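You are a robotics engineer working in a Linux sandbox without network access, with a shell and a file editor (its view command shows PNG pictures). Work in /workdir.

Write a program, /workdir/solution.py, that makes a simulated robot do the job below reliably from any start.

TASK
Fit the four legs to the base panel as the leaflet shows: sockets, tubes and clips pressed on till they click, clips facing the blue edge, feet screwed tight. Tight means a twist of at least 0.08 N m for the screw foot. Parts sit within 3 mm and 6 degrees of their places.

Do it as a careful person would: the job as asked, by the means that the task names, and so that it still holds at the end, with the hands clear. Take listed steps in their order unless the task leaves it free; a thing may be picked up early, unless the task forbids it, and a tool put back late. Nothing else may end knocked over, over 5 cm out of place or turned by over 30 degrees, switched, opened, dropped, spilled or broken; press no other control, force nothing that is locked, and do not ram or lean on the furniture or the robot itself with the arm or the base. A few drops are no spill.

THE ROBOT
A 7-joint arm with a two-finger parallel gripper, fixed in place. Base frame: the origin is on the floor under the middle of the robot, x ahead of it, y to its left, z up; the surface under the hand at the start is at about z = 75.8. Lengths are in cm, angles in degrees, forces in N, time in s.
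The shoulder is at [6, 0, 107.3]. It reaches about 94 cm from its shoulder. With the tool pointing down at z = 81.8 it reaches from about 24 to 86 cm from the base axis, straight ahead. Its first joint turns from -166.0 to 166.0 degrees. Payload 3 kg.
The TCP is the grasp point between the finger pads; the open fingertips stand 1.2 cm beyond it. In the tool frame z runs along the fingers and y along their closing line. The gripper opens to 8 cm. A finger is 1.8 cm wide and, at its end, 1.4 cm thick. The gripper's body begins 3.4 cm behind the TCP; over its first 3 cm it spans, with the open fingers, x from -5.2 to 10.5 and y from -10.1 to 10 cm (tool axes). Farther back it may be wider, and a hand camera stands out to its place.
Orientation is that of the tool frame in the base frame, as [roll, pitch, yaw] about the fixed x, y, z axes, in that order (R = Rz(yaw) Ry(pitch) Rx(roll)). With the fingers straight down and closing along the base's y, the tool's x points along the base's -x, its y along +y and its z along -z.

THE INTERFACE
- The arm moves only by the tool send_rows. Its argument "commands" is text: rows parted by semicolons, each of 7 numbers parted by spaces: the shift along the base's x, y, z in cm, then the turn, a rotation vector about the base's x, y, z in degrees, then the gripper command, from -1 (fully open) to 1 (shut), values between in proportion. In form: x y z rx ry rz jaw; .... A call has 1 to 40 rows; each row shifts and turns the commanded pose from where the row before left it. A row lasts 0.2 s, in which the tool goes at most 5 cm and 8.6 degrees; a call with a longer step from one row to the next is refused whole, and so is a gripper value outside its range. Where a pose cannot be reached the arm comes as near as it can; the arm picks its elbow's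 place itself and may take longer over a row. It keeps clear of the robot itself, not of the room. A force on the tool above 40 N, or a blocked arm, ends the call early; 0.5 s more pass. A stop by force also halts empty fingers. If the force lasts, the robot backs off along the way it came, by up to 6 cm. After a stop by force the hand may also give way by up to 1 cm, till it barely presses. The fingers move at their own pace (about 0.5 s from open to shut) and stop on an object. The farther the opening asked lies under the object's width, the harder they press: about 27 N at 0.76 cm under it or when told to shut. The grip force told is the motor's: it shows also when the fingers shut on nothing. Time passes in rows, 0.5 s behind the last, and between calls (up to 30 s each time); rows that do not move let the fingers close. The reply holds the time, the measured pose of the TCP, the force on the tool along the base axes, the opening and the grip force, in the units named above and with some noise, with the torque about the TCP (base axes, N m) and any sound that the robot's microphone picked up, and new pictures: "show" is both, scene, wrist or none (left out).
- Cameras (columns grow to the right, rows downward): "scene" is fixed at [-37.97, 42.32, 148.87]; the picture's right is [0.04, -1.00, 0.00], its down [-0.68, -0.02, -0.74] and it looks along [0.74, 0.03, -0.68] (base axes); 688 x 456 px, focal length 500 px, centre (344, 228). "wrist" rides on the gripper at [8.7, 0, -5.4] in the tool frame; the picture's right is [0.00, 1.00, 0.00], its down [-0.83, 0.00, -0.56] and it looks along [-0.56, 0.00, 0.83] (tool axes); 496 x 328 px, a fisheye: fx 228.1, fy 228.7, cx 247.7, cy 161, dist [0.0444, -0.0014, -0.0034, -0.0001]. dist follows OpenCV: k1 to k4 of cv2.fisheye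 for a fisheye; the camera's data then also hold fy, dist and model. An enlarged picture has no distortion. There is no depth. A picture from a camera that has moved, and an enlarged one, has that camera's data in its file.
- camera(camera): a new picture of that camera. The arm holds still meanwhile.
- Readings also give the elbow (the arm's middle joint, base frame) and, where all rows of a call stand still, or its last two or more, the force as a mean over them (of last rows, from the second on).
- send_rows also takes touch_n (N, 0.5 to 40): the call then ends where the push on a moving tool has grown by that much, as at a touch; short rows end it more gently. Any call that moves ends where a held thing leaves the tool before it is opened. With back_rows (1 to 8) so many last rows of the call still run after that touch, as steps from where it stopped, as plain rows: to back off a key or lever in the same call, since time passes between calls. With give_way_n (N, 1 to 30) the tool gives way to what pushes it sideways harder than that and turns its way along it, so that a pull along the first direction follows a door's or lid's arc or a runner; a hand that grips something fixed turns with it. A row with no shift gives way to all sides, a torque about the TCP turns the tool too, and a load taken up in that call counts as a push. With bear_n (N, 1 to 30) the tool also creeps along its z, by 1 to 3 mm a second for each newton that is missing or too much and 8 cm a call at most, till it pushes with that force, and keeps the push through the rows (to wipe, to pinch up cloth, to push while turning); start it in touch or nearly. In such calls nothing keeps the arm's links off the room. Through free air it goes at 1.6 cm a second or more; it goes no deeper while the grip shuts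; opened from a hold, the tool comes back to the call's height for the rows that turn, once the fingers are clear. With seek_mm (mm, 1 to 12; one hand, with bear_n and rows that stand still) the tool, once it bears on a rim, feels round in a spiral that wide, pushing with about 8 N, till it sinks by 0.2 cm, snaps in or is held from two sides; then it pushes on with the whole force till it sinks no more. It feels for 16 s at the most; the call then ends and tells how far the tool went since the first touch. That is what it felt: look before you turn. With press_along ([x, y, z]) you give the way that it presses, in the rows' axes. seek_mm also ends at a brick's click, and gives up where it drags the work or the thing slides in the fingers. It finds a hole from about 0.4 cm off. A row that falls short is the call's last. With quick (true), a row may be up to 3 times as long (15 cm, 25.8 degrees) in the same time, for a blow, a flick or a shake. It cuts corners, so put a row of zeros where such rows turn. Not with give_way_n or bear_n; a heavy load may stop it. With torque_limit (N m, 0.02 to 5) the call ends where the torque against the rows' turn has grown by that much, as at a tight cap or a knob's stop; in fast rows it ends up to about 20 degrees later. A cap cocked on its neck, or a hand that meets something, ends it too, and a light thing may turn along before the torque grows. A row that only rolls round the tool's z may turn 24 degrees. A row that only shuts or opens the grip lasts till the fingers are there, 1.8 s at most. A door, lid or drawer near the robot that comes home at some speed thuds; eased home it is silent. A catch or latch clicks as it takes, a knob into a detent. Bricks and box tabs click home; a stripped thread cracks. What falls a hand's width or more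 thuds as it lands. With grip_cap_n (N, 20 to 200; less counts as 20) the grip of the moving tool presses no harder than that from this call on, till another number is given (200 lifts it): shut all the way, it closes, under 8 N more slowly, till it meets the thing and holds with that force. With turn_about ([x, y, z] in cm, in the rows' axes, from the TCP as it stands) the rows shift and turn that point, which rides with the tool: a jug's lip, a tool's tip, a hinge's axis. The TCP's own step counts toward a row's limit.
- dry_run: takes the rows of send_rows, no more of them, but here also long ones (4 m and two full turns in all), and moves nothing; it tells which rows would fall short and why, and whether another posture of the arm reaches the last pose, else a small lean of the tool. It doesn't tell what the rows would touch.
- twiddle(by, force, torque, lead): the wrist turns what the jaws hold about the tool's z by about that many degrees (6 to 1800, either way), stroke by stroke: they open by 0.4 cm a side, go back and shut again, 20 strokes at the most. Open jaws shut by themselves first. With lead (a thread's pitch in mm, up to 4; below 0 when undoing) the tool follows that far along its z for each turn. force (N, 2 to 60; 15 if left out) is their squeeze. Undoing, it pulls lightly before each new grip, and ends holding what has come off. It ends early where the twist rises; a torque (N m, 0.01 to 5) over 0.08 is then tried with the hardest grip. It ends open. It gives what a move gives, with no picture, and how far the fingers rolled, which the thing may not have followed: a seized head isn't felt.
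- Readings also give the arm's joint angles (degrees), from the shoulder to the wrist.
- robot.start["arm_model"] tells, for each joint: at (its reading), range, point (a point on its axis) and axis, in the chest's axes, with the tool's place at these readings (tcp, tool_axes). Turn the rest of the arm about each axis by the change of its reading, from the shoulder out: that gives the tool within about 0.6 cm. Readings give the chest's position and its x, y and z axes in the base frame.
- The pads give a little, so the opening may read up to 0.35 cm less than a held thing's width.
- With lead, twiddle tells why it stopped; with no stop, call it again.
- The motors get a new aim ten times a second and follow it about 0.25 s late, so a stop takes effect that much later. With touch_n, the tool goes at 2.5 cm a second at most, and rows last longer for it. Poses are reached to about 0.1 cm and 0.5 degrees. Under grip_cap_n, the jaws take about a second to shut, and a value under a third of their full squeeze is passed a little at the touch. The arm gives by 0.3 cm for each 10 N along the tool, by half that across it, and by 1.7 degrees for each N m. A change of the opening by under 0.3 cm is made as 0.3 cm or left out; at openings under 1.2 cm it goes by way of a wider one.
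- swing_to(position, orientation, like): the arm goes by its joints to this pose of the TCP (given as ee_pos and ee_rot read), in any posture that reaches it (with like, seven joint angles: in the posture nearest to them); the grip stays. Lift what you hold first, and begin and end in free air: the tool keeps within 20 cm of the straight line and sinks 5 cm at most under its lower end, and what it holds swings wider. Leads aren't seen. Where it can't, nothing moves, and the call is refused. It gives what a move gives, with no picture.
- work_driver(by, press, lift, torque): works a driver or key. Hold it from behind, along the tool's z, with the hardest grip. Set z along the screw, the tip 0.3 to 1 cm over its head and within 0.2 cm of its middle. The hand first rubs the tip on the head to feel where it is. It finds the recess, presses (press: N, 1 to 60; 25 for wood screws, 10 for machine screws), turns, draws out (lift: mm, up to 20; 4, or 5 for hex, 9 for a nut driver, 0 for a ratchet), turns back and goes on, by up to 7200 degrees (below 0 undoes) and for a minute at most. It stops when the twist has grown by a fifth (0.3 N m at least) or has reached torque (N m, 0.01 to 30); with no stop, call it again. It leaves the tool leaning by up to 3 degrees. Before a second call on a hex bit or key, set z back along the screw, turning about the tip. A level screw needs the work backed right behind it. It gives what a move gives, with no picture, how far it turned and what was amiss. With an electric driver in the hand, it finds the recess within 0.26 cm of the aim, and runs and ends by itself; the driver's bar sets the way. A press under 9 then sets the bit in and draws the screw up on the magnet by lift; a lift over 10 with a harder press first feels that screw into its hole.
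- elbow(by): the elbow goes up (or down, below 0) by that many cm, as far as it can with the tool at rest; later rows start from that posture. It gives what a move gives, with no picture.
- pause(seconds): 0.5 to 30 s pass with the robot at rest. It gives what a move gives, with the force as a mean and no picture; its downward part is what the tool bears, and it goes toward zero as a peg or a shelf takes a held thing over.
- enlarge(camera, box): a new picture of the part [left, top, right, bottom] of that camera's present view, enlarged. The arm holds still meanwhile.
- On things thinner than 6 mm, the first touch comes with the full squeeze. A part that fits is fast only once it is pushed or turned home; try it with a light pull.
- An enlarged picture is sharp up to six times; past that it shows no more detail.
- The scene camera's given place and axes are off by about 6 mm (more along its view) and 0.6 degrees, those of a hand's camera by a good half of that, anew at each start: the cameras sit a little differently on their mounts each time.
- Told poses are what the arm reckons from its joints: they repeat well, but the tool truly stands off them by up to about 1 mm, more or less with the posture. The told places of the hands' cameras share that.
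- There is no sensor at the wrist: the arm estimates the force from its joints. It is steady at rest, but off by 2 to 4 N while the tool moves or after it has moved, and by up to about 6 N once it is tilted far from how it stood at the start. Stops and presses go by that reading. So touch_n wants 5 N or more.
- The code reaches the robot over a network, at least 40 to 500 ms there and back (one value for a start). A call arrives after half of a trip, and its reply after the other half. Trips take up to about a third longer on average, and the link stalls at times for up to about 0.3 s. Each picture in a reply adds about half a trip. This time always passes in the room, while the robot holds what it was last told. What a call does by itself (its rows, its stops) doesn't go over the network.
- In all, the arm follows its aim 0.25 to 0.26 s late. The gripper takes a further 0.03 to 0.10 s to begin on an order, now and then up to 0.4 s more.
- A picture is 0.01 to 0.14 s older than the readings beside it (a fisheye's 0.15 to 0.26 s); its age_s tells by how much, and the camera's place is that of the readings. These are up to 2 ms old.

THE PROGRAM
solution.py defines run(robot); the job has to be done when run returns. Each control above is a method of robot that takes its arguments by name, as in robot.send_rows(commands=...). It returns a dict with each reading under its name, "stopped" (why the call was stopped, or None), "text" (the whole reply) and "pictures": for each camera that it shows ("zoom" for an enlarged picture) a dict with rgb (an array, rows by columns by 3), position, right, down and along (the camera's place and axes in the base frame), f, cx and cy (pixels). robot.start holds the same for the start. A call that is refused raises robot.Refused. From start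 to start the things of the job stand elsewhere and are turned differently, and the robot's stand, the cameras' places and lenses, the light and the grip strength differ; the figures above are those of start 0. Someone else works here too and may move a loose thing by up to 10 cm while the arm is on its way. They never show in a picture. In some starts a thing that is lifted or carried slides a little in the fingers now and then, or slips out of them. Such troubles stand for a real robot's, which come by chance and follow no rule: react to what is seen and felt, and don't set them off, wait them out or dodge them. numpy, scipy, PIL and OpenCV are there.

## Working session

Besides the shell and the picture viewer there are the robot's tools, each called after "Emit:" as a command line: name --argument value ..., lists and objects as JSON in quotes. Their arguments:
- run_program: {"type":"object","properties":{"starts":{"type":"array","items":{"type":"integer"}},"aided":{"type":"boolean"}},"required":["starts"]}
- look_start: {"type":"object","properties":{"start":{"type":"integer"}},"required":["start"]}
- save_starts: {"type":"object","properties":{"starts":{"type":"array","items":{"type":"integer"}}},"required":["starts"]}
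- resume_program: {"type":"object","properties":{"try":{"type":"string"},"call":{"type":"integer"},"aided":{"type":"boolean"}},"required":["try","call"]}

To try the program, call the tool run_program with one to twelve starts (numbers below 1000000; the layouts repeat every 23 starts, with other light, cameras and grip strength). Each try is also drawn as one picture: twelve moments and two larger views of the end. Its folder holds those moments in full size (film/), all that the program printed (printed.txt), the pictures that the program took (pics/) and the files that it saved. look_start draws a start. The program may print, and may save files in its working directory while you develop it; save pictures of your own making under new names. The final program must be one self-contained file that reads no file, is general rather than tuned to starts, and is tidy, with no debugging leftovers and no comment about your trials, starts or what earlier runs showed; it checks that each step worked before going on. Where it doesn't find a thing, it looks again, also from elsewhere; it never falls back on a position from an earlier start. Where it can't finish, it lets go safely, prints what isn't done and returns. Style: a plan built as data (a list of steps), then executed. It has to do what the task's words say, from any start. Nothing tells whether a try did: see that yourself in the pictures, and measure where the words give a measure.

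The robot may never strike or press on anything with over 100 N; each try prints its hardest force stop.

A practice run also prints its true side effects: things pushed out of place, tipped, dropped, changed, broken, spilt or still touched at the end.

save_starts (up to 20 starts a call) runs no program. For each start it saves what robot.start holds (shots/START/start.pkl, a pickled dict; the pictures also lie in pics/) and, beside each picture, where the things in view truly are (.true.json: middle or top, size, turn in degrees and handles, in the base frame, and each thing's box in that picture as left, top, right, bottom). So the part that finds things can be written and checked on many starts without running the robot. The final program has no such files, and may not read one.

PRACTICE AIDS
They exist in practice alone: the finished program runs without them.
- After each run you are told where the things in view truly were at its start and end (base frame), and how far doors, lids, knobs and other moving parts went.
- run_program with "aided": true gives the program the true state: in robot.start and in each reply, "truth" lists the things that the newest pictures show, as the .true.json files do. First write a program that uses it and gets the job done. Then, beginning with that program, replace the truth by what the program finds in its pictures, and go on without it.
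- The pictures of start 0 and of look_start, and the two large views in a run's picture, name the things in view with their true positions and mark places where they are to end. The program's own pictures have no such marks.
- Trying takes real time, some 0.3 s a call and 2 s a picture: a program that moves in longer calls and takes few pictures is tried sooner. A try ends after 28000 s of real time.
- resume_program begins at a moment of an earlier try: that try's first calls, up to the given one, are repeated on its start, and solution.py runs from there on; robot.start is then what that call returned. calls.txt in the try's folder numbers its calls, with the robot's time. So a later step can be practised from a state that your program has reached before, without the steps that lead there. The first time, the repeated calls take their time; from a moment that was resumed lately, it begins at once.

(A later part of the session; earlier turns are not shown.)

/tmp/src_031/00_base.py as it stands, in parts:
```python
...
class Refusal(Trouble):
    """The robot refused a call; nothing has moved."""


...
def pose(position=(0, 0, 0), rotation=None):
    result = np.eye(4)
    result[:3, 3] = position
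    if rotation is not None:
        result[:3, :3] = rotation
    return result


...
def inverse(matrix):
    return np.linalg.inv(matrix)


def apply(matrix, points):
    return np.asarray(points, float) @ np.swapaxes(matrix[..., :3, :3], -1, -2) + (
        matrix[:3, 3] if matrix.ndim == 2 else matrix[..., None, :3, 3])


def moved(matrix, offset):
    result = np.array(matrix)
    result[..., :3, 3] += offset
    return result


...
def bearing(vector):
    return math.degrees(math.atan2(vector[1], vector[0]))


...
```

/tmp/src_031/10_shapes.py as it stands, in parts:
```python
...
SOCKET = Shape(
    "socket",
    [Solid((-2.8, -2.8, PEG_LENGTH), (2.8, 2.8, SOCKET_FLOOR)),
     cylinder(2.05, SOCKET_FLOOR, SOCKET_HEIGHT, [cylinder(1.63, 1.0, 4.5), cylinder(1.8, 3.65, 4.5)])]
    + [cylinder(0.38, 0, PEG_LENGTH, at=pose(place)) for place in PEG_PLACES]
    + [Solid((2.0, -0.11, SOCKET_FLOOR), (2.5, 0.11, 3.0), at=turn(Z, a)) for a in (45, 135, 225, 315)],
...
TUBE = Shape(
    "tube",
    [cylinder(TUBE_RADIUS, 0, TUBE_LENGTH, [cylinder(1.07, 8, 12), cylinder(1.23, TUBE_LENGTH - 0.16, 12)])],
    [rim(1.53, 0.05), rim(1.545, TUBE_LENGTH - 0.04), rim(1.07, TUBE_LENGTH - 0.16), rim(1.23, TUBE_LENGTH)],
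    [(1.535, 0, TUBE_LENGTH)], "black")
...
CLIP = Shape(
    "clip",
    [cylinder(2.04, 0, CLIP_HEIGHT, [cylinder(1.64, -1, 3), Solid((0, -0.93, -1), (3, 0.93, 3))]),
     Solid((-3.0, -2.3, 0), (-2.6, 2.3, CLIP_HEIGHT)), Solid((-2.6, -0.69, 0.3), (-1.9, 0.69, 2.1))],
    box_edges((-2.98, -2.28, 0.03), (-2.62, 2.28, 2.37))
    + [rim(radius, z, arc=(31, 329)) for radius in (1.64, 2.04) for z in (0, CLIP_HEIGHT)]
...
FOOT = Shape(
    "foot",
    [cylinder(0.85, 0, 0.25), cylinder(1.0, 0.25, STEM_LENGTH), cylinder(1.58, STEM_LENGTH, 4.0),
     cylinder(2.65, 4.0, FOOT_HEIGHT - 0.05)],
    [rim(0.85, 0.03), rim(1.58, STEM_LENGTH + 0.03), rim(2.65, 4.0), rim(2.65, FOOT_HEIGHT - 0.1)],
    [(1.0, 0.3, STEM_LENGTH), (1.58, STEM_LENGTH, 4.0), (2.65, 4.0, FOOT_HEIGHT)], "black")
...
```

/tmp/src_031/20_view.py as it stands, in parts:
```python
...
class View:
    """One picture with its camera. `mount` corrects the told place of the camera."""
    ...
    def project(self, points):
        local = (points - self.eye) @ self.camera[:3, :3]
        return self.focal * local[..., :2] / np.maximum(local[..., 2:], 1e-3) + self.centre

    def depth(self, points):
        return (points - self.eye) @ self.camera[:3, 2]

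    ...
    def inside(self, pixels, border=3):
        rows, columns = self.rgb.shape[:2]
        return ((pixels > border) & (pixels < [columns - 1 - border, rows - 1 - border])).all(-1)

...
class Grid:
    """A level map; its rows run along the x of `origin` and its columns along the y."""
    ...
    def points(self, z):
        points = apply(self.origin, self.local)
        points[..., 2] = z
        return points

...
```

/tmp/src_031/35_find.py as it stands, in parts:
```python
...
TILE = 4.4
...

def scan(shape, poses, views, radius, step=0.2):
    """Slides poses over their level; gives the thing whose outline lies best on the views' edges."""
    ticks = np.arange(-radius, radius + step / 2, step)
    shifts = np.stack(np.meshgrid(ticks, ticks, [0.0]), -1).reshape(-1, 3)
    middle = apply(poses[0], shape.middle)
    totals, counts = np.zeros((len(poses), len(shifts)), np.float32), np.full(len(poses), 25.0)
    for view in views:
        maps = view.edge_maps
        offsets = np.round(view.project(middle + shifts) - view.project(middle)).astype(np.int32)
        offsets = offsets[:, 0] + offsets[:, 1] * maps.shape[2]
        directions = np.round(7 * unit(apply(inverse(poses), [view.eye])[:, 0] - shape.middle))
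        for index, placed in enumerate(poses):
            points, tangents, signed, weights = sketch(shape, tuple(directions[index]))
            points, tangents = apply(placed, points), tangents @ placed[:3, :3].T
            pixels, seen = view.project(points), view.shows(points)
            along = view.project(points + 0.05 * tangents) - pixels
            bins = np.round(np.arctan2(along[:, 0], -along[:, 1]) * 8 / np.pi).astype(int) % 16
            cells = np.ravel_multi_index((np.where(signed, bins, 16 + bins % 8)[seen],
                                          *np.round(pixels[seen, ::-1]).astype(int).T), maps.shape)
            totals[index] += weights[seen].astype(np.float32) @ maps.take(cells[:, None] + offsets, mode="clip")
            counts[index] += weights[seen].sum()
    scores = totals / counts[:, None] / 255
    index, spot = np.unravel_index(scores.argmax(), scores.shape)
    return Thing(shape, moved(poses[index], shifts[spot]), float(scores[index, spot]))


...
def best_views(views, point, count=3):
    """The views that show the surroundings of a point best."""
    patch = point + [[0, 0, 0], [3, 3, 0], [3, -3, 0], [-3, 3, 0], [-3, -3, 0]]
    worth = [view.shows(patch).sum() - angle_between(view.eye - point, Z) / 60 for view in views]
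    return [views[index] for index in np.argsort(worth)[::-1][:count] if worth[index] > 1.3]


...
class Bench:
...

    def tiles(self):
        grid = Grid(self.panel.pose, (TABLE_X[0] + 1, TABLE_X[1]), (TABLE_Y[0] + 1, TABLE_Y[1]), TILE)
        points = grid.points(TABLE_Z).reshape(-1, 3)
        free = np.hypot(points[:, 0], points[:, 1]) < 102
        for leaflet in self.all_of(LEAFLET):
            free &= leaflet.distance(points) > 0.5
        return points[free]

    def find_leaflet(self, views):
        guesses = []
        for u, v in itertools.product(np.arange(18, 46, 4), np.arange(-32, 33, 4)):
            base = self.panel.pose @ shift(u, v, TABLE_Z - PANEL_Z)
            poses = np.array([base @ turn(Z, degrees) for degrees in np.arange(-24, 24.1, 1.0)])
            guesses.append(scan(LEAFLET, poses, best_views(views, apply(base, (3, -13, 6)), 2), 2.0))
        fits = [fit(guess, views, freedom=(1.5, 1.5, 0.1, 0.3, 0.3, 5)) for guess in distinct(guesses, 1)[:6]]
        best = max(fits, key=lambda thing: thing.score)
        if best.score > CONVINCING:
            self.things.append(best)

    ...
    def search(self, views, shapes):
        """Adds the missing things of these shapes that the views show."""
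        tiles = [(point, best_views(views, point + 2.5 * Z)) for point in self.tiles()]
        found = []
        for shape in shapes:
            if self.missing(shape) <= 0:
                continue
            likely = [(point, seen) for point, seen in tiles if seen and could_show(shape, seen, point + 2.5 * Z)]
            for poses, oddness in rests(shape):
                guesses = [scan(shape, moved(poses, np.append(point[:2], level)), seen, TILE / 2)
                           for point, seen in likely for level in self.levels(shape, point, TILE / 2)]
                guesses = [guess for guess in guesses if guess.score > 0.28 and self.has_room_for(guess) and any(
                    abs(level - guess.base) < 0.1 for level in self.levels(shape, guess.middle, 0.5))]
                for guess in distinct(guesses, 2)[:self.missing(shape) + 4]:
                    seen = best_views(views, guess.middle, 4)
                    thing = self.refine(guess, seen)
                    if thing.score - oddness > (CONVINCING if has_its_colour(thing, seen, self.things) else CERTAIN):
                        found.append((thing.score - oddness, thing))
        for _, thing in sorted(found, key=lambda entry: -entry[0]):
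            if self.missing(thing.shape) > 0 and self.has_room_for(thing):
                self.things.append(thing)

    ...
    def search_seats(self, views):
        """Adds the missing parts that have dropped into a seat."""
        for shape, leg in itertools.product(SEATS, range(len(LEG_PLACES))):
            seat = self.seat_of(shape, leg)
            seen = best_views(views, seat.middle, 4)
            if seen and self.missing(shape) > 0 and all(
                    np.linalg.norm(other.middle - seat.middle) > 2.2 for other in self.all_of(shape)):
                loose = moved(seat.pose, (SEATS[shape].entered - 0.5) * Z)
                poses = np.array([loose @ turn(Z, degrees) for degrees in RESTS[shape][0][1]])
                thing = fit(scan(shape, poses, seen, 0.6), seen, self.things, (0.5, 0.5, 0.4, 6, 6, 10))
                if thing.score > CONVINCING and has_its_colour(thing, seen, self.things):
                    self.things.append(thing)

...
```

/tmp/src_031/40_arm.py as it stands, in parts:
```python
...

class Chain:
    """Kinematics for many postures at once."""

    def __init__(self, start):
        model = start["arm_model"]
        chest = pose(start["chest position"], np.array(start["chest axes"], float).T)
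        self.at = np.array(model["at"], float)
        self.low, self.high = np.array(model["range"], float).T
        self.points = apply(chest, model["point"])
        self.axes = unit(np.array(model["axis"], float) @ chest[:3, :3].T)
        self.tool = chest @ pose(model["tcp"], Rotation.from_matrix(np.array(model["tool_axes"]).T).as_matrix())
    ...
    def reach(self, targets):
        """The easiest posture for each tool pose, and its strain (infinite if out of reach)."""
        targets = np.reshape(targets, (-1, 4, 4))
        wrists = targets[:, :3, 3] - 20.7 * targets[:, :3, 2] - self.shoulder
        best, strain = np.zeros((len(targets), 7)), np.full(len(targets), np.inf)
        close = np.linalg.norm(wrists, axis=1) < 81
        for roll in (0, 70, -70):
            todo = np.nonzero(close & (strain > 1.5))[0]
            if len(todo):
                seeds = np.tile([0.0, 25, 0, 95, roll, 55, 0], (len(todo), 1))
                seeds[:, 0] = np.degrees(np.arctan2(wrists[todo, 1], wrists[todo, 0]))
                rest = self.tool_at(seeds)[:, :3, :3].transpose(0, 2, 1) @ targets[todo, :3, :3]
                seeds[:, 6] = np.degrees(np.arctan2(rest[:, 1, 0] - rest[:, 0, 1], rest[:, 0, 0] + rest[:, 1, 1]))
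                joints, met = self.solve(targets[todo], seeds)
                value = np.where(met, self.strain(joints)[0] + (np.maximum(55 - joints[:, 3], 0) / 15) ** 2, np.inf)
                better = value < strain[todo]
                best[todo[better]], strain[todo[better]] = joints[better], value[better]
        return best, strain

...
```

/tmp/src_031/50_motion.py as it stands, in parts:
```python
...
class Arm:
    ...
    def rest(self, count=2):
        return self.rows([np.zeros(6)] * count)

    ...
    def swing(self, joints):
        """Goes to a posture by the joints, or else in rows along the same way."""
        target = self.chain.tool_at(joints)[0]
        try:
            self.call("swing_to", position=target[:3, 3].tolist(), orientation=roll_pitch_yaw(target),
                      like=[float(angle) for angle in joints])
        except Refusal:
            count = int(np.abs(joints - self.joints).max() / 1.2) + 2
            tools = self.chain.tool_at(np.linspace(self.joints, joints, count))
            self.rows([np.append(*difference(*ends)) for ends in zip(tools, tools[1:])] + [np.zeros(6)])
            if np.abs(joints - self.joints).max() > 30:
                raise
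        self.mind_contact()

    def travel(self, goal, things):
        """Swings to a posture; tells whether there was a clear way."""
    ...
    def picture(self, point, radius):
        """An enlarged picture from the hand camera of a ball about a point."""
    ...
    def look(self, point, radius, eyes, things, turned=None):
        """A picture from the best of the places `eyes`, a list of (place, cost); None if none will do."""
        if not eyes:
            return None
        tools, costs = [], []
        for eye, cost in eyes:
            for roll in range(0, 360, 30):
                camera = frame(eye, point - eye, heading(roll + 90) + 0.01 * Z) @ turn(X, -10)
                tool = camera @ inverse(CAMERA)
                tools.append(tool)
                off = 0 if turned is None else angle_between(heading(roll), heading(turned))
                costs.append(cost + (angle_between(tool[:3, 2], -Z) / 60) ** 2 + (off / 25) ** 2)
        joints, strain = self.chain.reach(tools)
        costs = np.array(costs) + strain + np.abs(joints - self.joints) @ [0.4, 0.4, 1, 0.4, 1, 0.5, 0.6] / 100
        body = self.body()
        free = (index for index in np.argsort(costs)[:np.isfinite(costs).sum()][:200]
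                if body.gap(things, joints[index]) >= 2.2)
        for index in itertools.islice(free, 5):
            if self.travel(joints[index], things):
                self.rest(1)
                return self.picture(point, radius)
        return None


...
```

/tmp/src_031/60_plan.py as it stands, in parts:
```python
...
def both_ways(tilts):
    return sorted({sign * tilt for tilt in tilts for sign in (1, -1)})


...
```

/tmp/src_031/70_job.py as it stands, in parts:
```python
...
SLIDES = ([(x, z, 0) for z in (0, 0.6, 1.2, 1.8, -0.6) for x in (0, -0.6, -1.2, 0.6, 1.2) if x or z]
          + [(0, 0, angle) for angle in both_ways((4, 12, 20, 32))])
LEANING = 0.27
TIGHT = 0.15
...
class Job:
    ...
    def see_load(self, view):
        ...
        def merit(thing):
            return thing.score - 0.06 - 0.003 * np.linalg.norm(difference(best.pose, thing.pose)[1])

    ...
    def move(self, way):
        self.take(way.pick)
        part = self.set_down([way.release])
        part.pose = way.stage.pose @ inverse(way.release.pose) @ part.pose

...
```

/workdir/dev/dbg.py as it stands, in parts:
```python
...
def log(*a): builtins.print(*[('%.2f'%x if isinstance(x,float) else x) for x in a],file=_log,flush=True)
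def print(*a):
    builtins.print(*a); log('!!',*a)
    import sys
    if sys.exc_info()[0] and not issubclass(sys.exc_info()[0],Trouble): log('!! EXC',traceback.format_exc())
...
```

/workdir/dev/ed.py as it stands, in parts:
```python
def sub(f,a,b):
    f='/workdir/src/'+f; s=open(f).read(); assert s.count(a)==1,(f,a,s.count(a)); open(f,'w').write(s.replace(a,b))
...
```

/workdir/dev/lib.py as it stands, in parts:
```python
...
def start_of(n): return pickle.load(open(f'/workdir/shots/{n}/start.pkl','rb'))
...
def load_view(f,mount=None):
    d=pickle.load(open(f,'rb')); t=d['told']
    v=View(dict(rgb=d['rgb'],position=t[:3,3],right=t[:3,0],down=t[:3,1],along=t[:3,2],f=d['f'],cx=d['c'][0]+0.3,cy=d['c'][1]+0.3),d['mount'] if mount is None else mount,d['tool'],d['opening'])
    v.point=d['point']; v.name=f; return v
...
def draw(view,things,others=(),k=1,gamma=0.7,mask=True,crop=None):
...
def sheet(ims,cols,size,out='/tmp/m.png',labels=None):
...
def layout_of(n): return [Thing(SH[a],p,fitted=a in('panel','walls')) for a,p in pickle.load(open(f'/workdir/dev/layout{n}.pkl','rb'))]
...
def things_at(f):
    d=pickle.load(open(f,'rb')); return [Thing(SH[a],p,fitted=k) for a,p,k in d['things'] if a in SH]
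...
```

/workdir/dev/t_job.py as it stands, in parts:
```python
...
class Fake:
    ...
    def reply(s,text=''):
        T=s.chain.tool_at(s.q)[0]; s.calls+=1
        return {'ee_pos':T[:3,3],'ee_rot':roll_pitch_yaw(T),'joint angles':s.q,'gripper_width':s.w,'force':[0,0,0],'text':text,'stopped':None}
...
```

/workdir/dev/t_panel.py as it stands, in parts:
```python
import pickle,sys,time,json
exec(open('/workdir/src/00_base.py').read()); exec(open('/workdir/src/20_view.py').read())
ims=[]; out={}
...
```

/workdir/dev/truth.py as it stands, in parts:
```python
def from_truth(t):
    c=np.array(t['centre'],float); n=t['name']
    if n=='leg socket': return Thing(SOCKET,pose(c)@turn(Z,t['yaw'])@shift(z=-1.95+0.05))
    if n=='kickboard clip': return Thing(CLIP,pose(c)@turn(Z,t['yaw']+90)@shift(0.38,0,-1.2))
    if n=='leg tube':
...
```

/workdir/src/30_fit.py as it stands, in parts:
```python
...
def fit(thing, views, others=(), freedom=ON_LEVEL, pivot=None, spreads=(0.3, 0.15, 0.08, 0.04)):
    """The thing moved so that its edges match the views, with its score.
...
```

```bash
cd /workdir; sed -n 64,68p runs/031_start20/calls.txt | cut -c1-400; grep -n "^    1\(19\|20\|7[2-9]\) " runs/031_start20/log.txt | cut -c1-200; python - <<'E'
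import re,glob,numpy as np
q=[]
for f in glob.glob('/workdir/runs/0[23]*/log.txt'):
    for l in open(f):
        m=re.search(r' q \[(.*?)\] dq ([\d.]+)',l)
        if m: q.append([float(x) for x in m.group(1).split(',')]+[float(m.group(2))])
q=np.array(q); print(len(q)); print(np.percentile(q,[0,0.1,1,50,99,99.9,100],axis=0).round())
print(q[q[:,0]>110]); print(q[q[:,0]<-75])
E
grep -l "near the robot\|refused" runs/0[23]*/log.txt; grep -h "near the robot\|refused" runs/0[23]*/log.txt | cut -c1-250
```

```text
64 112.4 s enlarge
65 117.3 s send_rows
66 118.6 s send_rows
67 119.5 s send_rows
68 121.8 s swing_to
121:    119 swing 214.10 [-12.86, 57.96, 95.29] [-180.0, -24.3, 0.0] F [-1.9, 1.6, 0.0] w 8.00 q [113, 23, 1, 104, -25, 65, -53] dq 29.9  
122:    120 send_ 219.20 [-20.79, 65.38, 95.48] [179.9, -23.3, 20.2] F [-1.7, 0.5, 0.6] w 8.00 q    stopped in row 19: the arm was blocked (arm near the robot's body)
176:    172 send_ 317.80 [-12.87, 58.01, 95.37] [180.0, -24.1, -0.2] F [-1.6, 0.7, 0.3] w 8.00 q    
177:    173 picture [-7.1 58.  75.8] 18.67
178:    174 swing 317.80 [-12.87, 58.01, 95.37] [180.0, -24.1, -0.2] F [-1.6, 0.7, 0.3] w 8.00 q [113, 24, 1, 104, -25, 65, -53] dq 29.5  
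179:    175 send_ 324.40 [-24.85, 67.85, 95.25] [179.9, -24.1, 30.0] F [-1.2, 1.2, 1.5] w 8.00 q    
180:    176 send_ 325.30 [-24.82, 67.86, 95.26] [179.9, -24.1, 29.9] F [-1.2, 1.2, 1.4] w 8.00 q    
181:    177 picture [-19.9  70.7  75.8] 18.67
182:    178 swing 327.90 [-10.0, 78.45, 95.29] [-179.7, -24.2, 60.0] F [-1.4, 2.9, 0.2] w 8.00 q [105, 45, -1, 75, -22, 45, -122] dq 3.0  
183:    179 send_ 328.80 [-10.01, 78.46, 95.31] [-179.8, -24.3, 60.0] F [-2.2, 2.6, 1.3] w 8.00 q    
5791
[[-128.  -38.  -47.   28. -155.  -22. -204.    0.]
 [ -87.  -33.  -33.   38. -144.  -16. -202.    0.]
 [ -50.  -22.  -15.   50.  -77.   -8. -189.    0.]
 [  33.   22.    0.  112.   -3.   57.  -37.    1.]
 [ 106.   65.   24.  161.   79.  126.   92.   19.]
 [ 114.   72.   63.  168.  143.  138.  106.   54.]
 [ 129.   78.  106.  169.  157.  146.  113.  111.]]
[[ 129.    10.   -45.   157.   -15.    15.    69.     2.7]
 [ 129.    10.   -45.   157.   -15.    15.    69.    31.7]
 [ 117.    15.   -28.   148.    21.    20.   110.     3.4]
 [ 116.    53.    -6.    83.   -45.    75.   -44.     1.6]
 [ 112.    38.    -2.    80.   -29.    82.   -29.     1.6]
 [ 114.    28.     1.    96.   -24.    68.   -53.     3.3]
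 [ 114.    28.     1.    96.   -24.    68.   -53.     3.1]
 [ 114.    28.     0.    96.   -24.    68.   -53.     2.8]
 [ 114.    28.     1.    96.   -24.    68.   -54.     3.3]
 [ 114.    28.     0.    96.   -24.    68.   -54.     2.9]
 [ 114.    28.     1.    96.   -24.    68.   -53.     3.2]
 [ 114.    28.     1.    96.   -24.    68.   -54.     3.4]
 [ 114.    50.    -3.    74.   -31.    88.    50.     1.3]
 [ 114.    25.     1.    91.   -27.    64.   -83.     3.4]
 [ 113.    24.     1.   104.   -25.    65.   -53.     3.4]
 [ 113.    23.     1.   104.   -25.    65.   -53.    29.7]
 [ 114.    26.     1.    91.   -27.    64.   -83.     3.5]
 [ 113.    24.     1.   104.   -25.    65.   -53.     3.3]
 [ 113.    23.     1.   104.   -25.    65.   -53.    29.9]
 [ 114.    25.     1.    91.   -27.    64.   -83.     3.6]
 [ 113.    23.     1.   104.   -25.    65.   -53.     3.4]
 [ 113.    24.     1.   104.   -25.    65.   -53.    29.5]
 [ 113.    24.     1.   104.   -25.    66.   -53.     3.2]
 [ 113.    24.     1.   104.   -25.    65.   -53.    29.6]
 [ 114.    26.     0.    91.   -27.    64.   -83.     3.3]
 [ 111.    32.     0.    91.   -24.    69.   -58.     2.8]
 [ 111.    32.     0.    91.   -24.    68.   -58.     2.7]
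 [ 111.    31.     0.    91.   -24.    68.   -58.     3. ]
 [ 111.    31.     0.    92.   -24.    68.   -58.     2.7]
 [ 111.    31.     0.    92.   -24.    68.   -58.     2.8]
 [ 111.    31.     0.    91.   -24.    68.   -57.     2.8]
 [ 111.    31.     0.    92.   -24.    68.   -58.     2.6]
 [ 111.    31.     0.    92.   -24.    68.   -58.     3.2]
 [ 111.    31.     0.    92.   -25.    68.   -57.     3. ]
 [ 111.    31.     0.    92.   -24.    68.   -58.     2.6]
 [ 111.    31.     0.    92.   -25.    68.   -58.     3.1]
 [ 111.    31.     0.    92.   -24.    68.   -58.     2.8]
 [ 111.    31.     0.    92.   -25.    68.   -58.     2.8]
 [ 111.    32.     0.    91.   -24.    69.   -58.     2.9]
 [ 111.    40.   -23.   106.   -39.    10.  -104.     3.5]]
[[ -85.    49.    55.   129.    36.     1.    73.     2.4]
 [-100.    14.    73.   133.    51.    24.    83.     3.1]
 [ -82.    43.    10.   103.    61.    60.    40.     1.6]
 [ -84.    38.     6.   104.    58.    66.    43.     0.3]
 [ -89.    30.    29.   124.    70.    37.    44.     0.4]
 [ -87.    38.    27.   120.    73.    35.    38.     1.4]
 [ -93.    -9.    80.   143.   -71.     6.   -70.     3.4]
 [-120.     5.   101.   140.  -142.   -11.   -56.     2. ]
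 [-128.    16.   106.   154.  -148.     2.   -57.     1.8]
 [-108.    11.    90.   148.   -95.    18.   -46.     1. ]
 [ -78.    -2.     2.   158.    43.    61.   -67.     2.1]]
runs/024_start37/log.txt
runs/031_start20/log.txt
!! press on the front right tube: swing_to was refused: it found no way there; nothing moved
    65 send_ 117.30 [-20.81, 65.45, 95.46] [179.8, -23.7, 20.2] F [-2.1, 1.5, 1.1] w 8.00 q    stopped in row 19: the arm was blocked (arm near the robot's body)
    120 send_ 219.20 [-20.79, 65.38, 95.48] [179.9, -23.3, 20.2] F [-1.7, 0.5, 0.6] w 8.00 q    stopped in row 19: the arm was blocked (arm near the robot's body)
    757 send_ 1509.80 [-24.17, 67.54, 95.35] [179.9, -24.1, 28.8] F [-0.4, 1.7, 0.8] w 7.99 q    stopped in row 26: the arm was blocked (arm near the robot's body)
```

```bash
cd /workdir; ls runs/031_start20/pics | head -5; cat runs/031_start20/pics/$(ls runs/031_start20/pics | grep scene.json | head -1) | head -c 600; echo; ls runs/031_start20/film; python - <<'E'
exec(open('/workdir/dev/lib.py').read())
for n in range(0,20,2):
    s=start_of(n); P=layout_of(n)[0].pose
    print(n,np.array(s['pictures']['scene']['position']),apply(inverse(P),s['pictures']['scene']['position']),'panel',P[:2,3],round(bearing(P[:3,0])),'base in panel',apply(inverse(P),(0,0,0))[:2])
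P=things_at('/workdir/runs/031_start20/v0230.pkl')[0].pose; print(P[:3,3],bearing(P[:3,0]),apply(inverse(P),(0,0,0))[:2])
E
```

```text
000_scene.json
000_scene.png
000_wrist.json
000_wrist.png
001_scene.json
{"position": [-38.27, 65.06, 152.02], "right": [-0.3308, -0.9437, 0.0], "down": [-0.6465, 0.2266, -0.7285], "along": [0.6875, -0.241, -0.6851], "f": 526.2, "cx": 344.0, "cy": 228.0, "age_s": 0.09}
00_0s.png
01_34s.png
02_98s.png
03_158s.png
04_260s.png
05_398s.png
06_549s.png
07_760s.png
08_988s.png
09_1302s.png
10_1540s.png
11_1736s.png
0 [-37.97  42.32 148.87] [-56.9   66.74  73.08] panel [49.45 35.36] 45 base in panel [-59.97   9.96]
2 [ 42.05 -49.32 154.21] [-60.2  -59.61  78.41] panel [42.41 35.4 ] 45 base in panel [-55.02   4.99]
4 [-53.5   27.89 131.89] [-68.14  62.53  56.08] panel [38.91 31.8 ] 45 base in panel [-50.     4.99]
6 [-68.61  70.52 171.23] [-48.76 103.36  95.43] panel [38.93 31.84] 45 base in panel [-50.05   4.98]
8 [ 44.14 -21.77 171.36] [-44.21 -51.65  95.47] panel [38.81 46.01] 45 base in panel [-59.98  -5.03]
10 [ 44.99 -42.47 162.28] [-53.28 -56.88  86.48] panel [42.37 35.42] 45 base in panel [-55.     4.97]
12 [-25.56  42.8  174.64] [-42.92  43.32  98.83] panel [35.42 42.53] 45 base in panel [-55.12  -5.02]
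14 [ 73.87 -35.32 175.54] [-27.85 -62.24  99.74] panel [49.48 28.36] 45 base in panel [-55.03  14.99]
16 [-43.12 110.72 199.41] [-98.04 100.75 123.62] panel [54.97 10.01] 0 base in panel [-54.97  -9.99]
18 [ 24.04   2.38 194.32] [-25.94  -2.6  118.57] panel [49.99  4.96] 0 base in panel [-49.98  -5.  ]
[28.22 42.48 75.81] 45.04082071273414 [-50.   -10.04]
```

View /workdir/runs/031_start20/film.png

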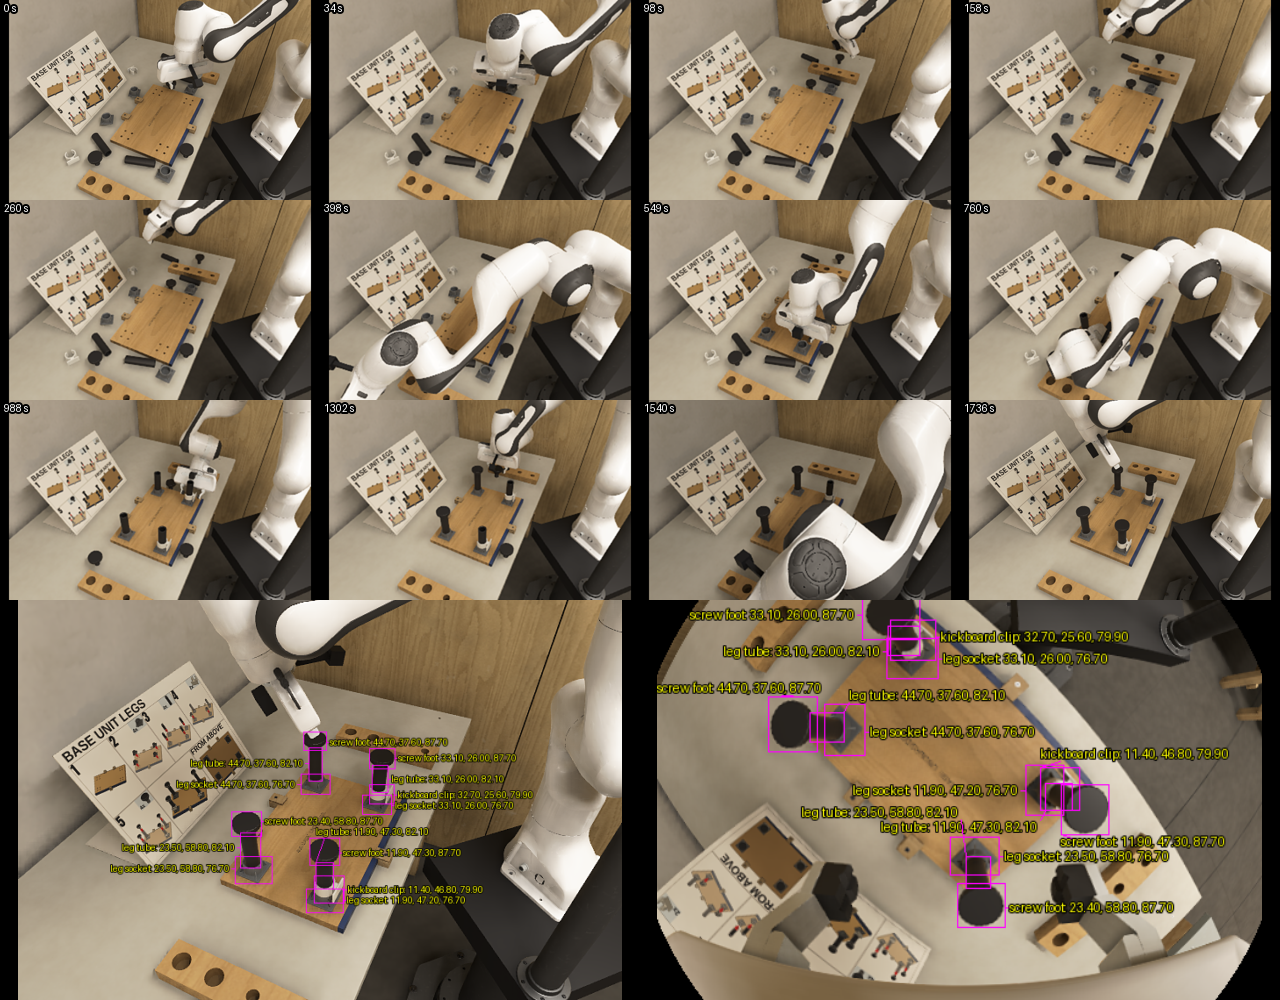

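```bash
cd /workdir; cat > /tmp/a.py <<'E'
exec(open('/workdir/dev/lib.py').read())
ims=[];lab=[]
cam=np.array([-38.27,65.06,152.02])
for n in (27,30,60,63,177):
    v=load_view('/workdir/runs/031_start20/v%04d.pkl'%n); im=draw(v,[],mask=False,gamma=0.6)
    for z in range(0,100,4):
        p=np.append(cam[:2],z)
        if v.depth(p)>1: cv2.circle(im,tuple(int(x) for x in v.project(p)),3,(255,0,0),-1)
    ims.append(im); lab.append(n)
ims.append(cv2.imread('/workdir/runs/031_start20/pics/000_wrist.png')[...,::-1].copy()); lab.append('w')
sheet(ims,3,450,labels=lab)
E
python /tmp/a.py
```

```text
(no output)
```

View /tmp/m.png

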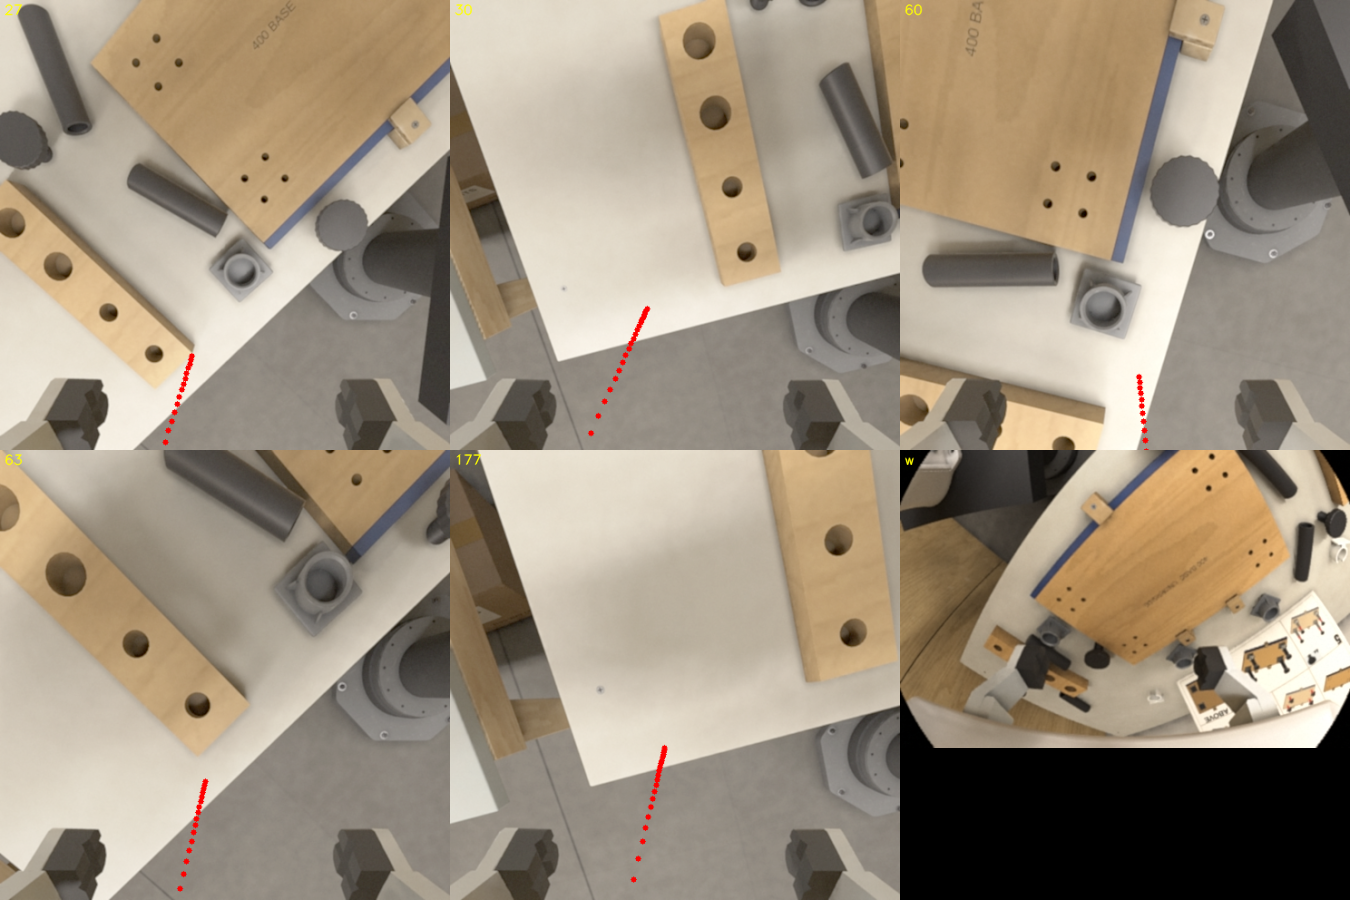

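```bash
cd /workdir; cat > /tmp/a.py <<'E'
exec(open('/workdir/dev/lib.py').read())
ims=[];lab=[]
for n in range(20):
    s=start_of(n); v=View(s['pictures']['scene'])
    pts=np.array([[-5,25,80.],[-5,25,120],[-5,-25,80.]])
    if v.inside(v.project(pts),-30).any():
        im=(255*(v.rgb/255.)**0.6).astype(np.uint8)
        for x in range(-30,31,10):
            for y in range(-30,31,10):
                cv2.circle(im,tuple(int(a) for a in v.project(np.array([x,y,74.]))),2 if x or y else 4,(255,0,0),-1)
        ims.append(im); lab.append(n)
print(lab)
sheet(ims[:6],3,520,labels=lab)
E
python /tmp/a.py
```

```text
[0, 1, 2, 3, 4, 5, 6, 7, 8, 9, 10, 11, 12, 13, 14, 15, 16, 17, 18, 19]
```

View /tmp/m.png

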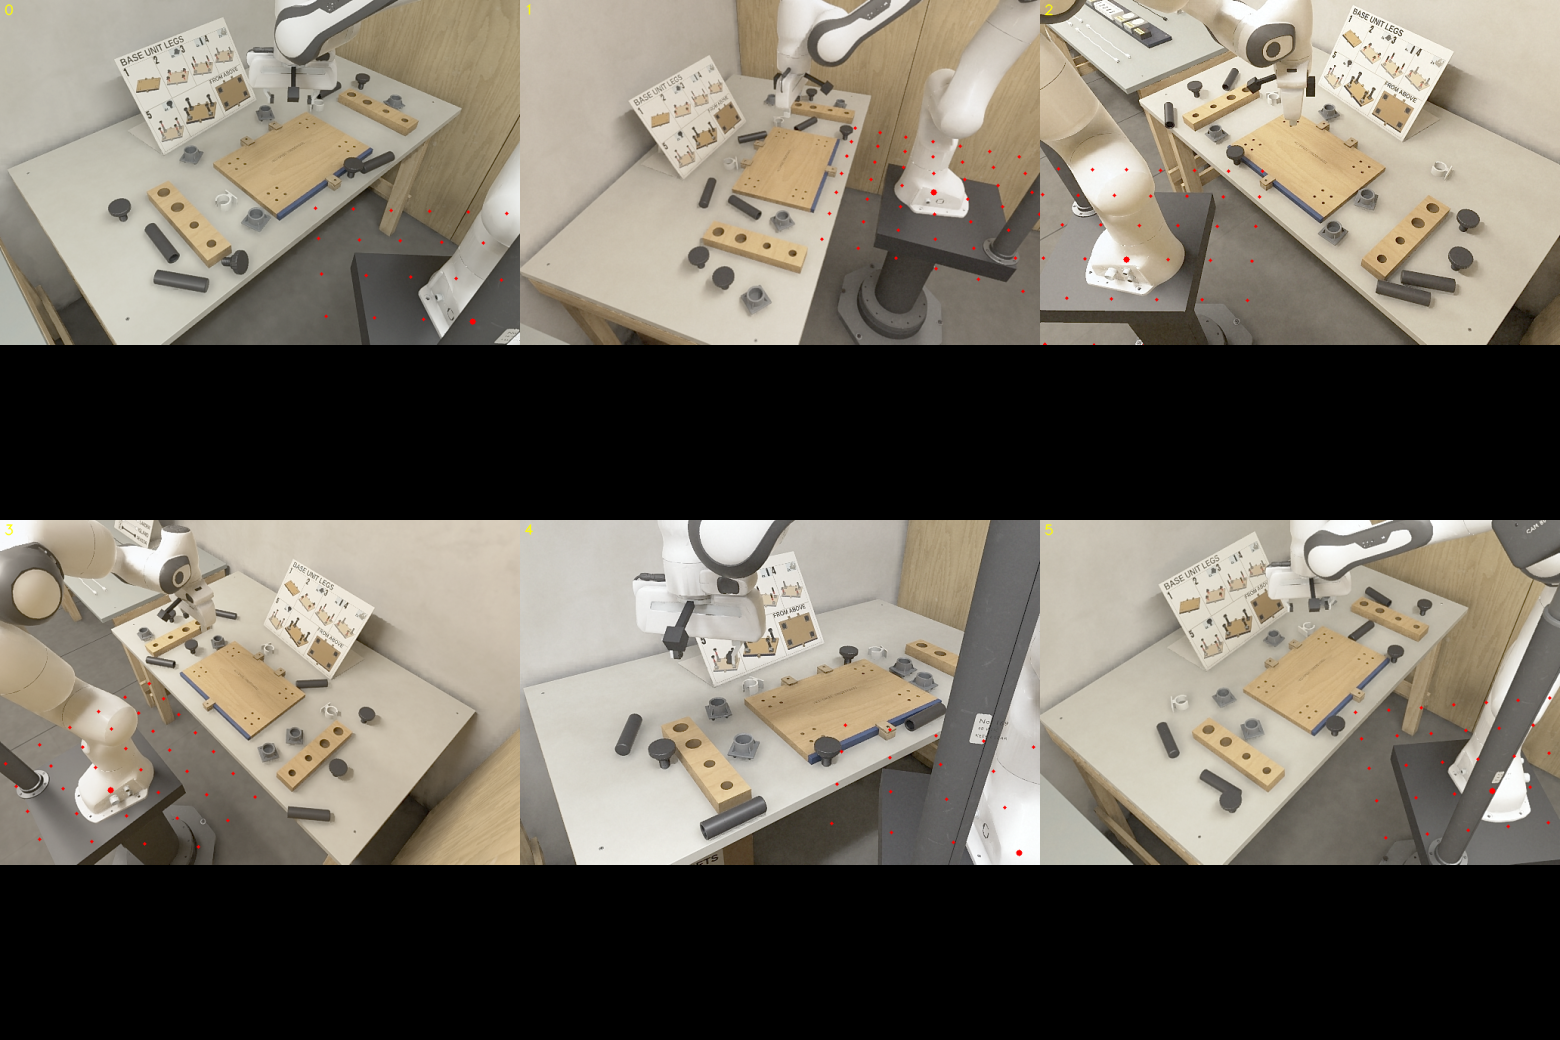

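```bash
cd /workdir; grep -n "scan(" src/*.py dev/*.py | cut -c1-170; python - <<'E'
exec(open('/workdir/dev/ed.py').read())
sub('35_find.py','''def scan(shape, poses, views, radius, step=0.2):
    """Slides poses over their level; gives the thing whose outline lies best on the views' edges."""
    ticks = np.arange(-radius, radius + step / 2, step)
    shifts = np.stack(np.meshgrid(ticks, ticks, [0.0]), -1).reshape(-1, 3)
''','''def scan(shape, poses, views, shifts):
    """Tries poses with shifts; gives the thing whose outline lies best on the views' edges."""
''')
sub('35_find.py','''    def tiles(self):''','''    def square(self, half):
        """Level shifts that fill a square lying like the panel."""
        ticks = (-half, half + 0.1)
        return Grid(pose(rotation=self.panel.pose[:3, :3]), ticks, ticks, 0.2).points(0).reshape(-1, 3)

    def tiles(self):''')
sub('35_find.py',"best_views(views, apply(base, (3, -13, 6)), 2), 2.0))","best_views(views, apply(base, (3, -13, 6)), 2), self.square(2)))")
sub('35_find.py',"seen, TILE / 2)\n","seen, self.square(TILE / 2))\n")
sub('35_find.py',"fit(scan(shape, poses, seen, 0.6), seen,","fit(scan(shape, poses, seen, self.square(0.6)), seen,")
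# doubt per shape
sub('70_job.py',"for angle in both_ways((4, 12, 20, 32))])\n","for angle in both_ways((4, 8, 13, 20, 32))])\nDOUBT = {SOCKET: 0.06, TUBE: 0.02, CLIP: 0.06, FOOT: 0.06}   # how much better a part must match to count as slid\n")
sub('70_job.py',"return thing.score - 0.06 - 0.003 *","return thing.score - DOUBT[thing.shape] - 0.003 *")
# the mast
sub('40_arm.py','''

class Chain:''','''
MAST_BEARING = 115   # seen from the shoulder, the wrist stays short of this, for the mast on the robot's stand


class Chain:''')
sub('40_arm.py','''        close = np.linalg.norm(wrists, axis=1) < 81
''','''        bearings = np.degrees(np.arctan2(wrists[:, 1], wrists[:, 0]))
        close = (np.linalg.norm(wrists, axis=1) < 81) & (np.abs(bearings) < MAST_BEARING)
''')
sub('40_arm.py',"seeds[:, 0] = np.degrees(np.arctan2(wrists[todo, 1], wrists[todo, 0]))","seeds[:, 0] = bearings[todo]")
sub('50_motion.py','''            if np.abs(joints - self.joints).max() > 30:
''','''            if "robot's body" in str(self.reply["stopped"]) or np.abs(joints - self.joints).max() > 30:
''')
sub('50_motion.py','''            if self.travel(joints[index], things):
                self.rest(1)
                return self.picture(point, radius)
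''','''            with suppress(Refusal):
                if self.travel(joints[index], things):
                    self.rest(1)
                    return self.picture(point, radius)
''')
sub('00_base.py','"""The robot refused a call; nothing has moved."""','"""The robot would not make a move."""')
E
cat dev/t_job.py; cat dev/t_find.py
```

```text
src/35_find.py:43:def scan(shape, poses, views, radius, step=0.2):
src/35_find.py:155:            guesses.append(scan(LEAFLET, poses, best_views(views, apply(base, (3, -13, 6)), 2), 2.0))
src/35_find.py:190:                guesses = [scan(shape, moved(poses, np.append(point[:2], level)), seen, TILE / 2)
src/35_find.py:218:                thing = fit(scan(shape, poses, seen, 0.6), seen, self.things, (0.5, 0.5, 0.4, 6, 6, 10))
# whole job on a kinematic stand-in; usage: t_job.py mode case.. (case = layout + 100*seed); modes: plain, moved, random
exec(open('/workdir/dev/lib.py').read())
import builtins, traceback
V=os.environ.get('V')
class Fake:
    class Refused(Exception): pass
    def __init__(s,n):
        s.start=start_of(n); s.chain=Chain(s.start); s.q=np.array(s.start['joint angles'],float); s.cmd=s.chain.tool_at(s.q)[0]; s.w=8.; s.hold=0; s.job=None; s.worst=(9,''); s.calls=0; s.short=0
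    def reply(s,text=''):
        T=s.chain.tool_at(s.q)[0]; s.calls+=1
        return {'ee_pos':T[:3,3],'ee_rot':roll_pitch_yaw(T),'joint angles':s.q,'gripper_width':s.w,'force':[0,0,0],'text':text,'stopped':None}
    def watch(s,q,tag):
        if s.job.bench and not s.job.shoving:
            g=Body(s.chain,s.w).gap(s.job.bench.things,q,1.0)
            if g<s.worst[0]: s.worst=(round(float(g),2),tag+' '+s.job.now)
    def send_rows(s,commands,**k):
        for r in commands.split(';'):
            v=np.array(r.split(),float)
            if np.linalg.norm(v[:3])>5 or np.linalg.norm(v[3:6])>8.6: raise s.Refused('long row')
            s.w=max(4*(1-v[6]),s.hold if s.w>=s.hold-1e-6 else 0)
            if v[:6].any():
                s.cmd=moved(s.cmd,v[:3]); s.cmd[:3,:3]=Rotation.from_rotvec(np.radians(v[3:6])).as_matrix()@s.cmd[:3,:3]
                q,met=s.chain.solve(s.cmd[None],s.q,14,relax=False); s.q=q[0]
                if not met[0]: s.short+=1; s.cmd=s.chain.tool_at(s.q)[0]
                s.watch(s.q,'rows')
        return s.reply()
    def swing_to(s,position,orientation,like):
        for q in np.linspace(s.q,like,6)[1:]: s.watch(q,'swing')
        s.q=np.array(like); s.cmd=s.chain.tool_at(s.q)[0]; return s.reply()
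    def twiddle(s,**k):
        s.send_rows('0 0 -0.9 0 0 0 -0.7'); return s.reply('rose to the torque')
class FV:
    def __init__(s,arm): s.eye=(arm.pose@CAMERA)[:3,3]
    def shows(s,p): return False
Arm.picture=lambda s,p,r:FV(s)
def _press(s,lowest,unl,h): s.glide(moved(s.pose,(lowest+0.7-s.pose[2,3])*Z)); return True
Arm.press=_press
Job.see_again=lambda s,p,v:None
def _sl(s,v):
    arm=s.arm
    if MODE!='plain' and rng.random()<0.06: arm.load.pose=shift(rng.normal()*.3,0,abs(rng.normal())*.5)@turn(Y,rng.normal()*8)@arm.load.pose; s.notes.append('slid')
    return replace(arm.load,pose=arm.pose@arm.load.pose)
Job.see_load=_sl
Job.confirm=lambda s,p:p
Bench.take_stock=lambda s,v:None
def end_vote(t,z,v,o):
    if t.ends_known: return 1.0
    if not hasattr(t,'right'): t.right=rng.random()<(.5 if abs(t.pose[2,2])<.5 or MODE=='random' or MODE=='moved' and t.shape is TUBE else 1)
    return 0.6 if t.right else -0.6
_nudge=Job.nudge
def nudge(s,p):
    s.shoving=True; t=time.time(); a=p.middle; r=_nudge(s,p); s.shoving=False; s.notes.append('nudge %s %s %.1fcm %ds'%(p.shape.name,r,np.linalg.norm(p.middle-a),time.time()-t)); return r
Job.nudge=nudge
_take=Job.take
def take(s,p):
    s.arm.robot.hold=p.grip.width-0.04; s.shoving=len(p.path)>2; s.takes+=1
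    if V: builtins.print('  take',p.part.shape.name,p.part.middle,p.grip.kind,round(p.cost,1))
    _take(s,p); s.shoving=False
Job.take=take
_route=Router.route
def route(s,a,b,m,n):
    t=time.time(); r=_route(s,a,b,m,n); RT.append((m,r is not None,time.time()-t))
    if r is None and m==ROUTE_TIERS[-1][0]: pickle.dump((a,b,[(t.shape.name,t.pose) for t in s.things],s.body.load and (s.body.load.shape.name,s.body.load.pose),job.arm.opening),open('/tmp/noroute_%s_%d.pkl'%(MODE,case),'wb'))
    return r
Router.route=route
def scatter(things,part,radius,shoulder):
    others=[t for t in things if t is not part and t.shape is not WALLS]
    for _ in range(3000):
        ways=rests(part.shape); w=ways[rng.choice({SOCKET:[0,0,0,0,1,2],TUBE:[1,1,1,0],CLIP:[0,0,0,1,2,3],FOOT:[0,0,2,1]}[part.shape])][0][0]
        if radius<20 and part.base<74.3: new=moved(pose(part.middle)@turn(Z,rng.uniform(-30,30))@pose(-part.middle)@part.pose,heading(rng.uniform(0,360))*rng.uniform(3,radius))
        else: new=moved(turn(Z,rng.uniform(0,360))@w,np.append((part.middle+heading(rng.uniform(0,360))*rng.uniform(3,radius))[:2],TABLE_Z))
        t=replace(part,pose=new); u,v,_=apply(inverse(things[0].pose),t.middle); r=np.hypot(*(t.middle-shoulder)[:2])
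        if -17<u<40 and abs(v)<60 and 33<r<(89 if radius<20 else 85) and gap_to(others,apply(new,t.shape.skin))>1.0: part.pose=new; return
MODE=sys.argv[1]
for case in map(int,sys.argv[2:]):
    n=case%100; rng=np.random.default_rng(case); RT=[]; t0=time.time()
    rob=Fake(n); job=rob.job=Job(rob); job.shoving=False; job.now=''; job.notes=[]; job.takes=0; job.arm.note(rob.reply())
    things=layout_of(n); b=Bench(things[0].pose); b.things+=things[2:]; job.arm.table=Thing(OVER_TABLE,things[0].pose)
    job.bench=b; job.sweep(WIDE_SURVEY[-1:],36,b.things); rob.worst=(9,"")
    loose=job.loose(*SEATS)
    for i in rng.permutation(len(loose))[:dict(plain=0,moved=4,random=14)[MODE]]: scatter(b.things,loose[i],10 if MODE=='moved' else 80,job.arm.chain.shoulder)
    print=lambda *a:(job.notes.append(' '.join(map(str,a)).replace('press on the ','')),V and builtins.print(*a))
    ok=True
    try:
        for step in build_plan()[2:]:
            job.now=step.name
            if V: builtins.print(step.name,round(time.time()-t0))
            if not carry_out(job,step):
                ok=False; pickle.dump([(t.shape.name,t.pose,t.fitted) for t in b.things],open('/tmp/fail_%s_%d.pkl'%(MODE,case),'wb')); job.stand_down(); break
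    except Exception: ok=False; job.notes.append(traceback.format_exc())
    builtins.print(MODE,case,'ok' if ok else 'FAIL','%ds'%(time.time()-t0),'takes',job.takes,'calls',rob.calls,'short',rob.short,'tiers',[sum(r[0]==m and r[1] for r in RT) for m,_,_ in ROUTE_TIERS],'noroute',sum(r[0]==ROUTE_TIERS[-1][0] and not r[1] for r in RT),'rt %ds'%sum(r[2] for r in RT),'gap',rob.worst if rob.worst[0]<0.05 else '',job.notes or '',flush=True)
exec(open('/workdir/dev/lib.py').read())
for n in map(int,sys.argv[1:]):
    cal,views=survey_of(n,"011" if os.path.isdir(f"runs/011_start{n}") else "012"); truth=[from_truth(t) for t in truth_of(n)]; t0=time.time()
    b=Bench(cal['panel']); b.take_stock(views); out=[]
    for t in b.things[2:]:
        d=min([np.linalg.norm(o.middle-t.middle) for o in truth if o.shape is t.shape] or [0])
        out.append('%s%.2f%s'%(t.shape.name[0],t.score,'' if d<0.4 or t.shape is BLOCK else '!%.1f'%d)+('' if abs(t.pose[2,2])>0.9999 or abs(t.pose[2,2])<0.01 else '^%.0f'%angle_between(t.pose[:3,2],Z)))
    print(n,[b.missing(s) for s in COUNTS],' '.join(out),'%.0fs'%(time.time()-t0),flush=True)
    if os.environ.get("SAVE"): pickle.dump([(t.shape.name,t.pose) for t in b.things],open(f'/workdir/dev/layout{n}.pkl','wb'))
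```

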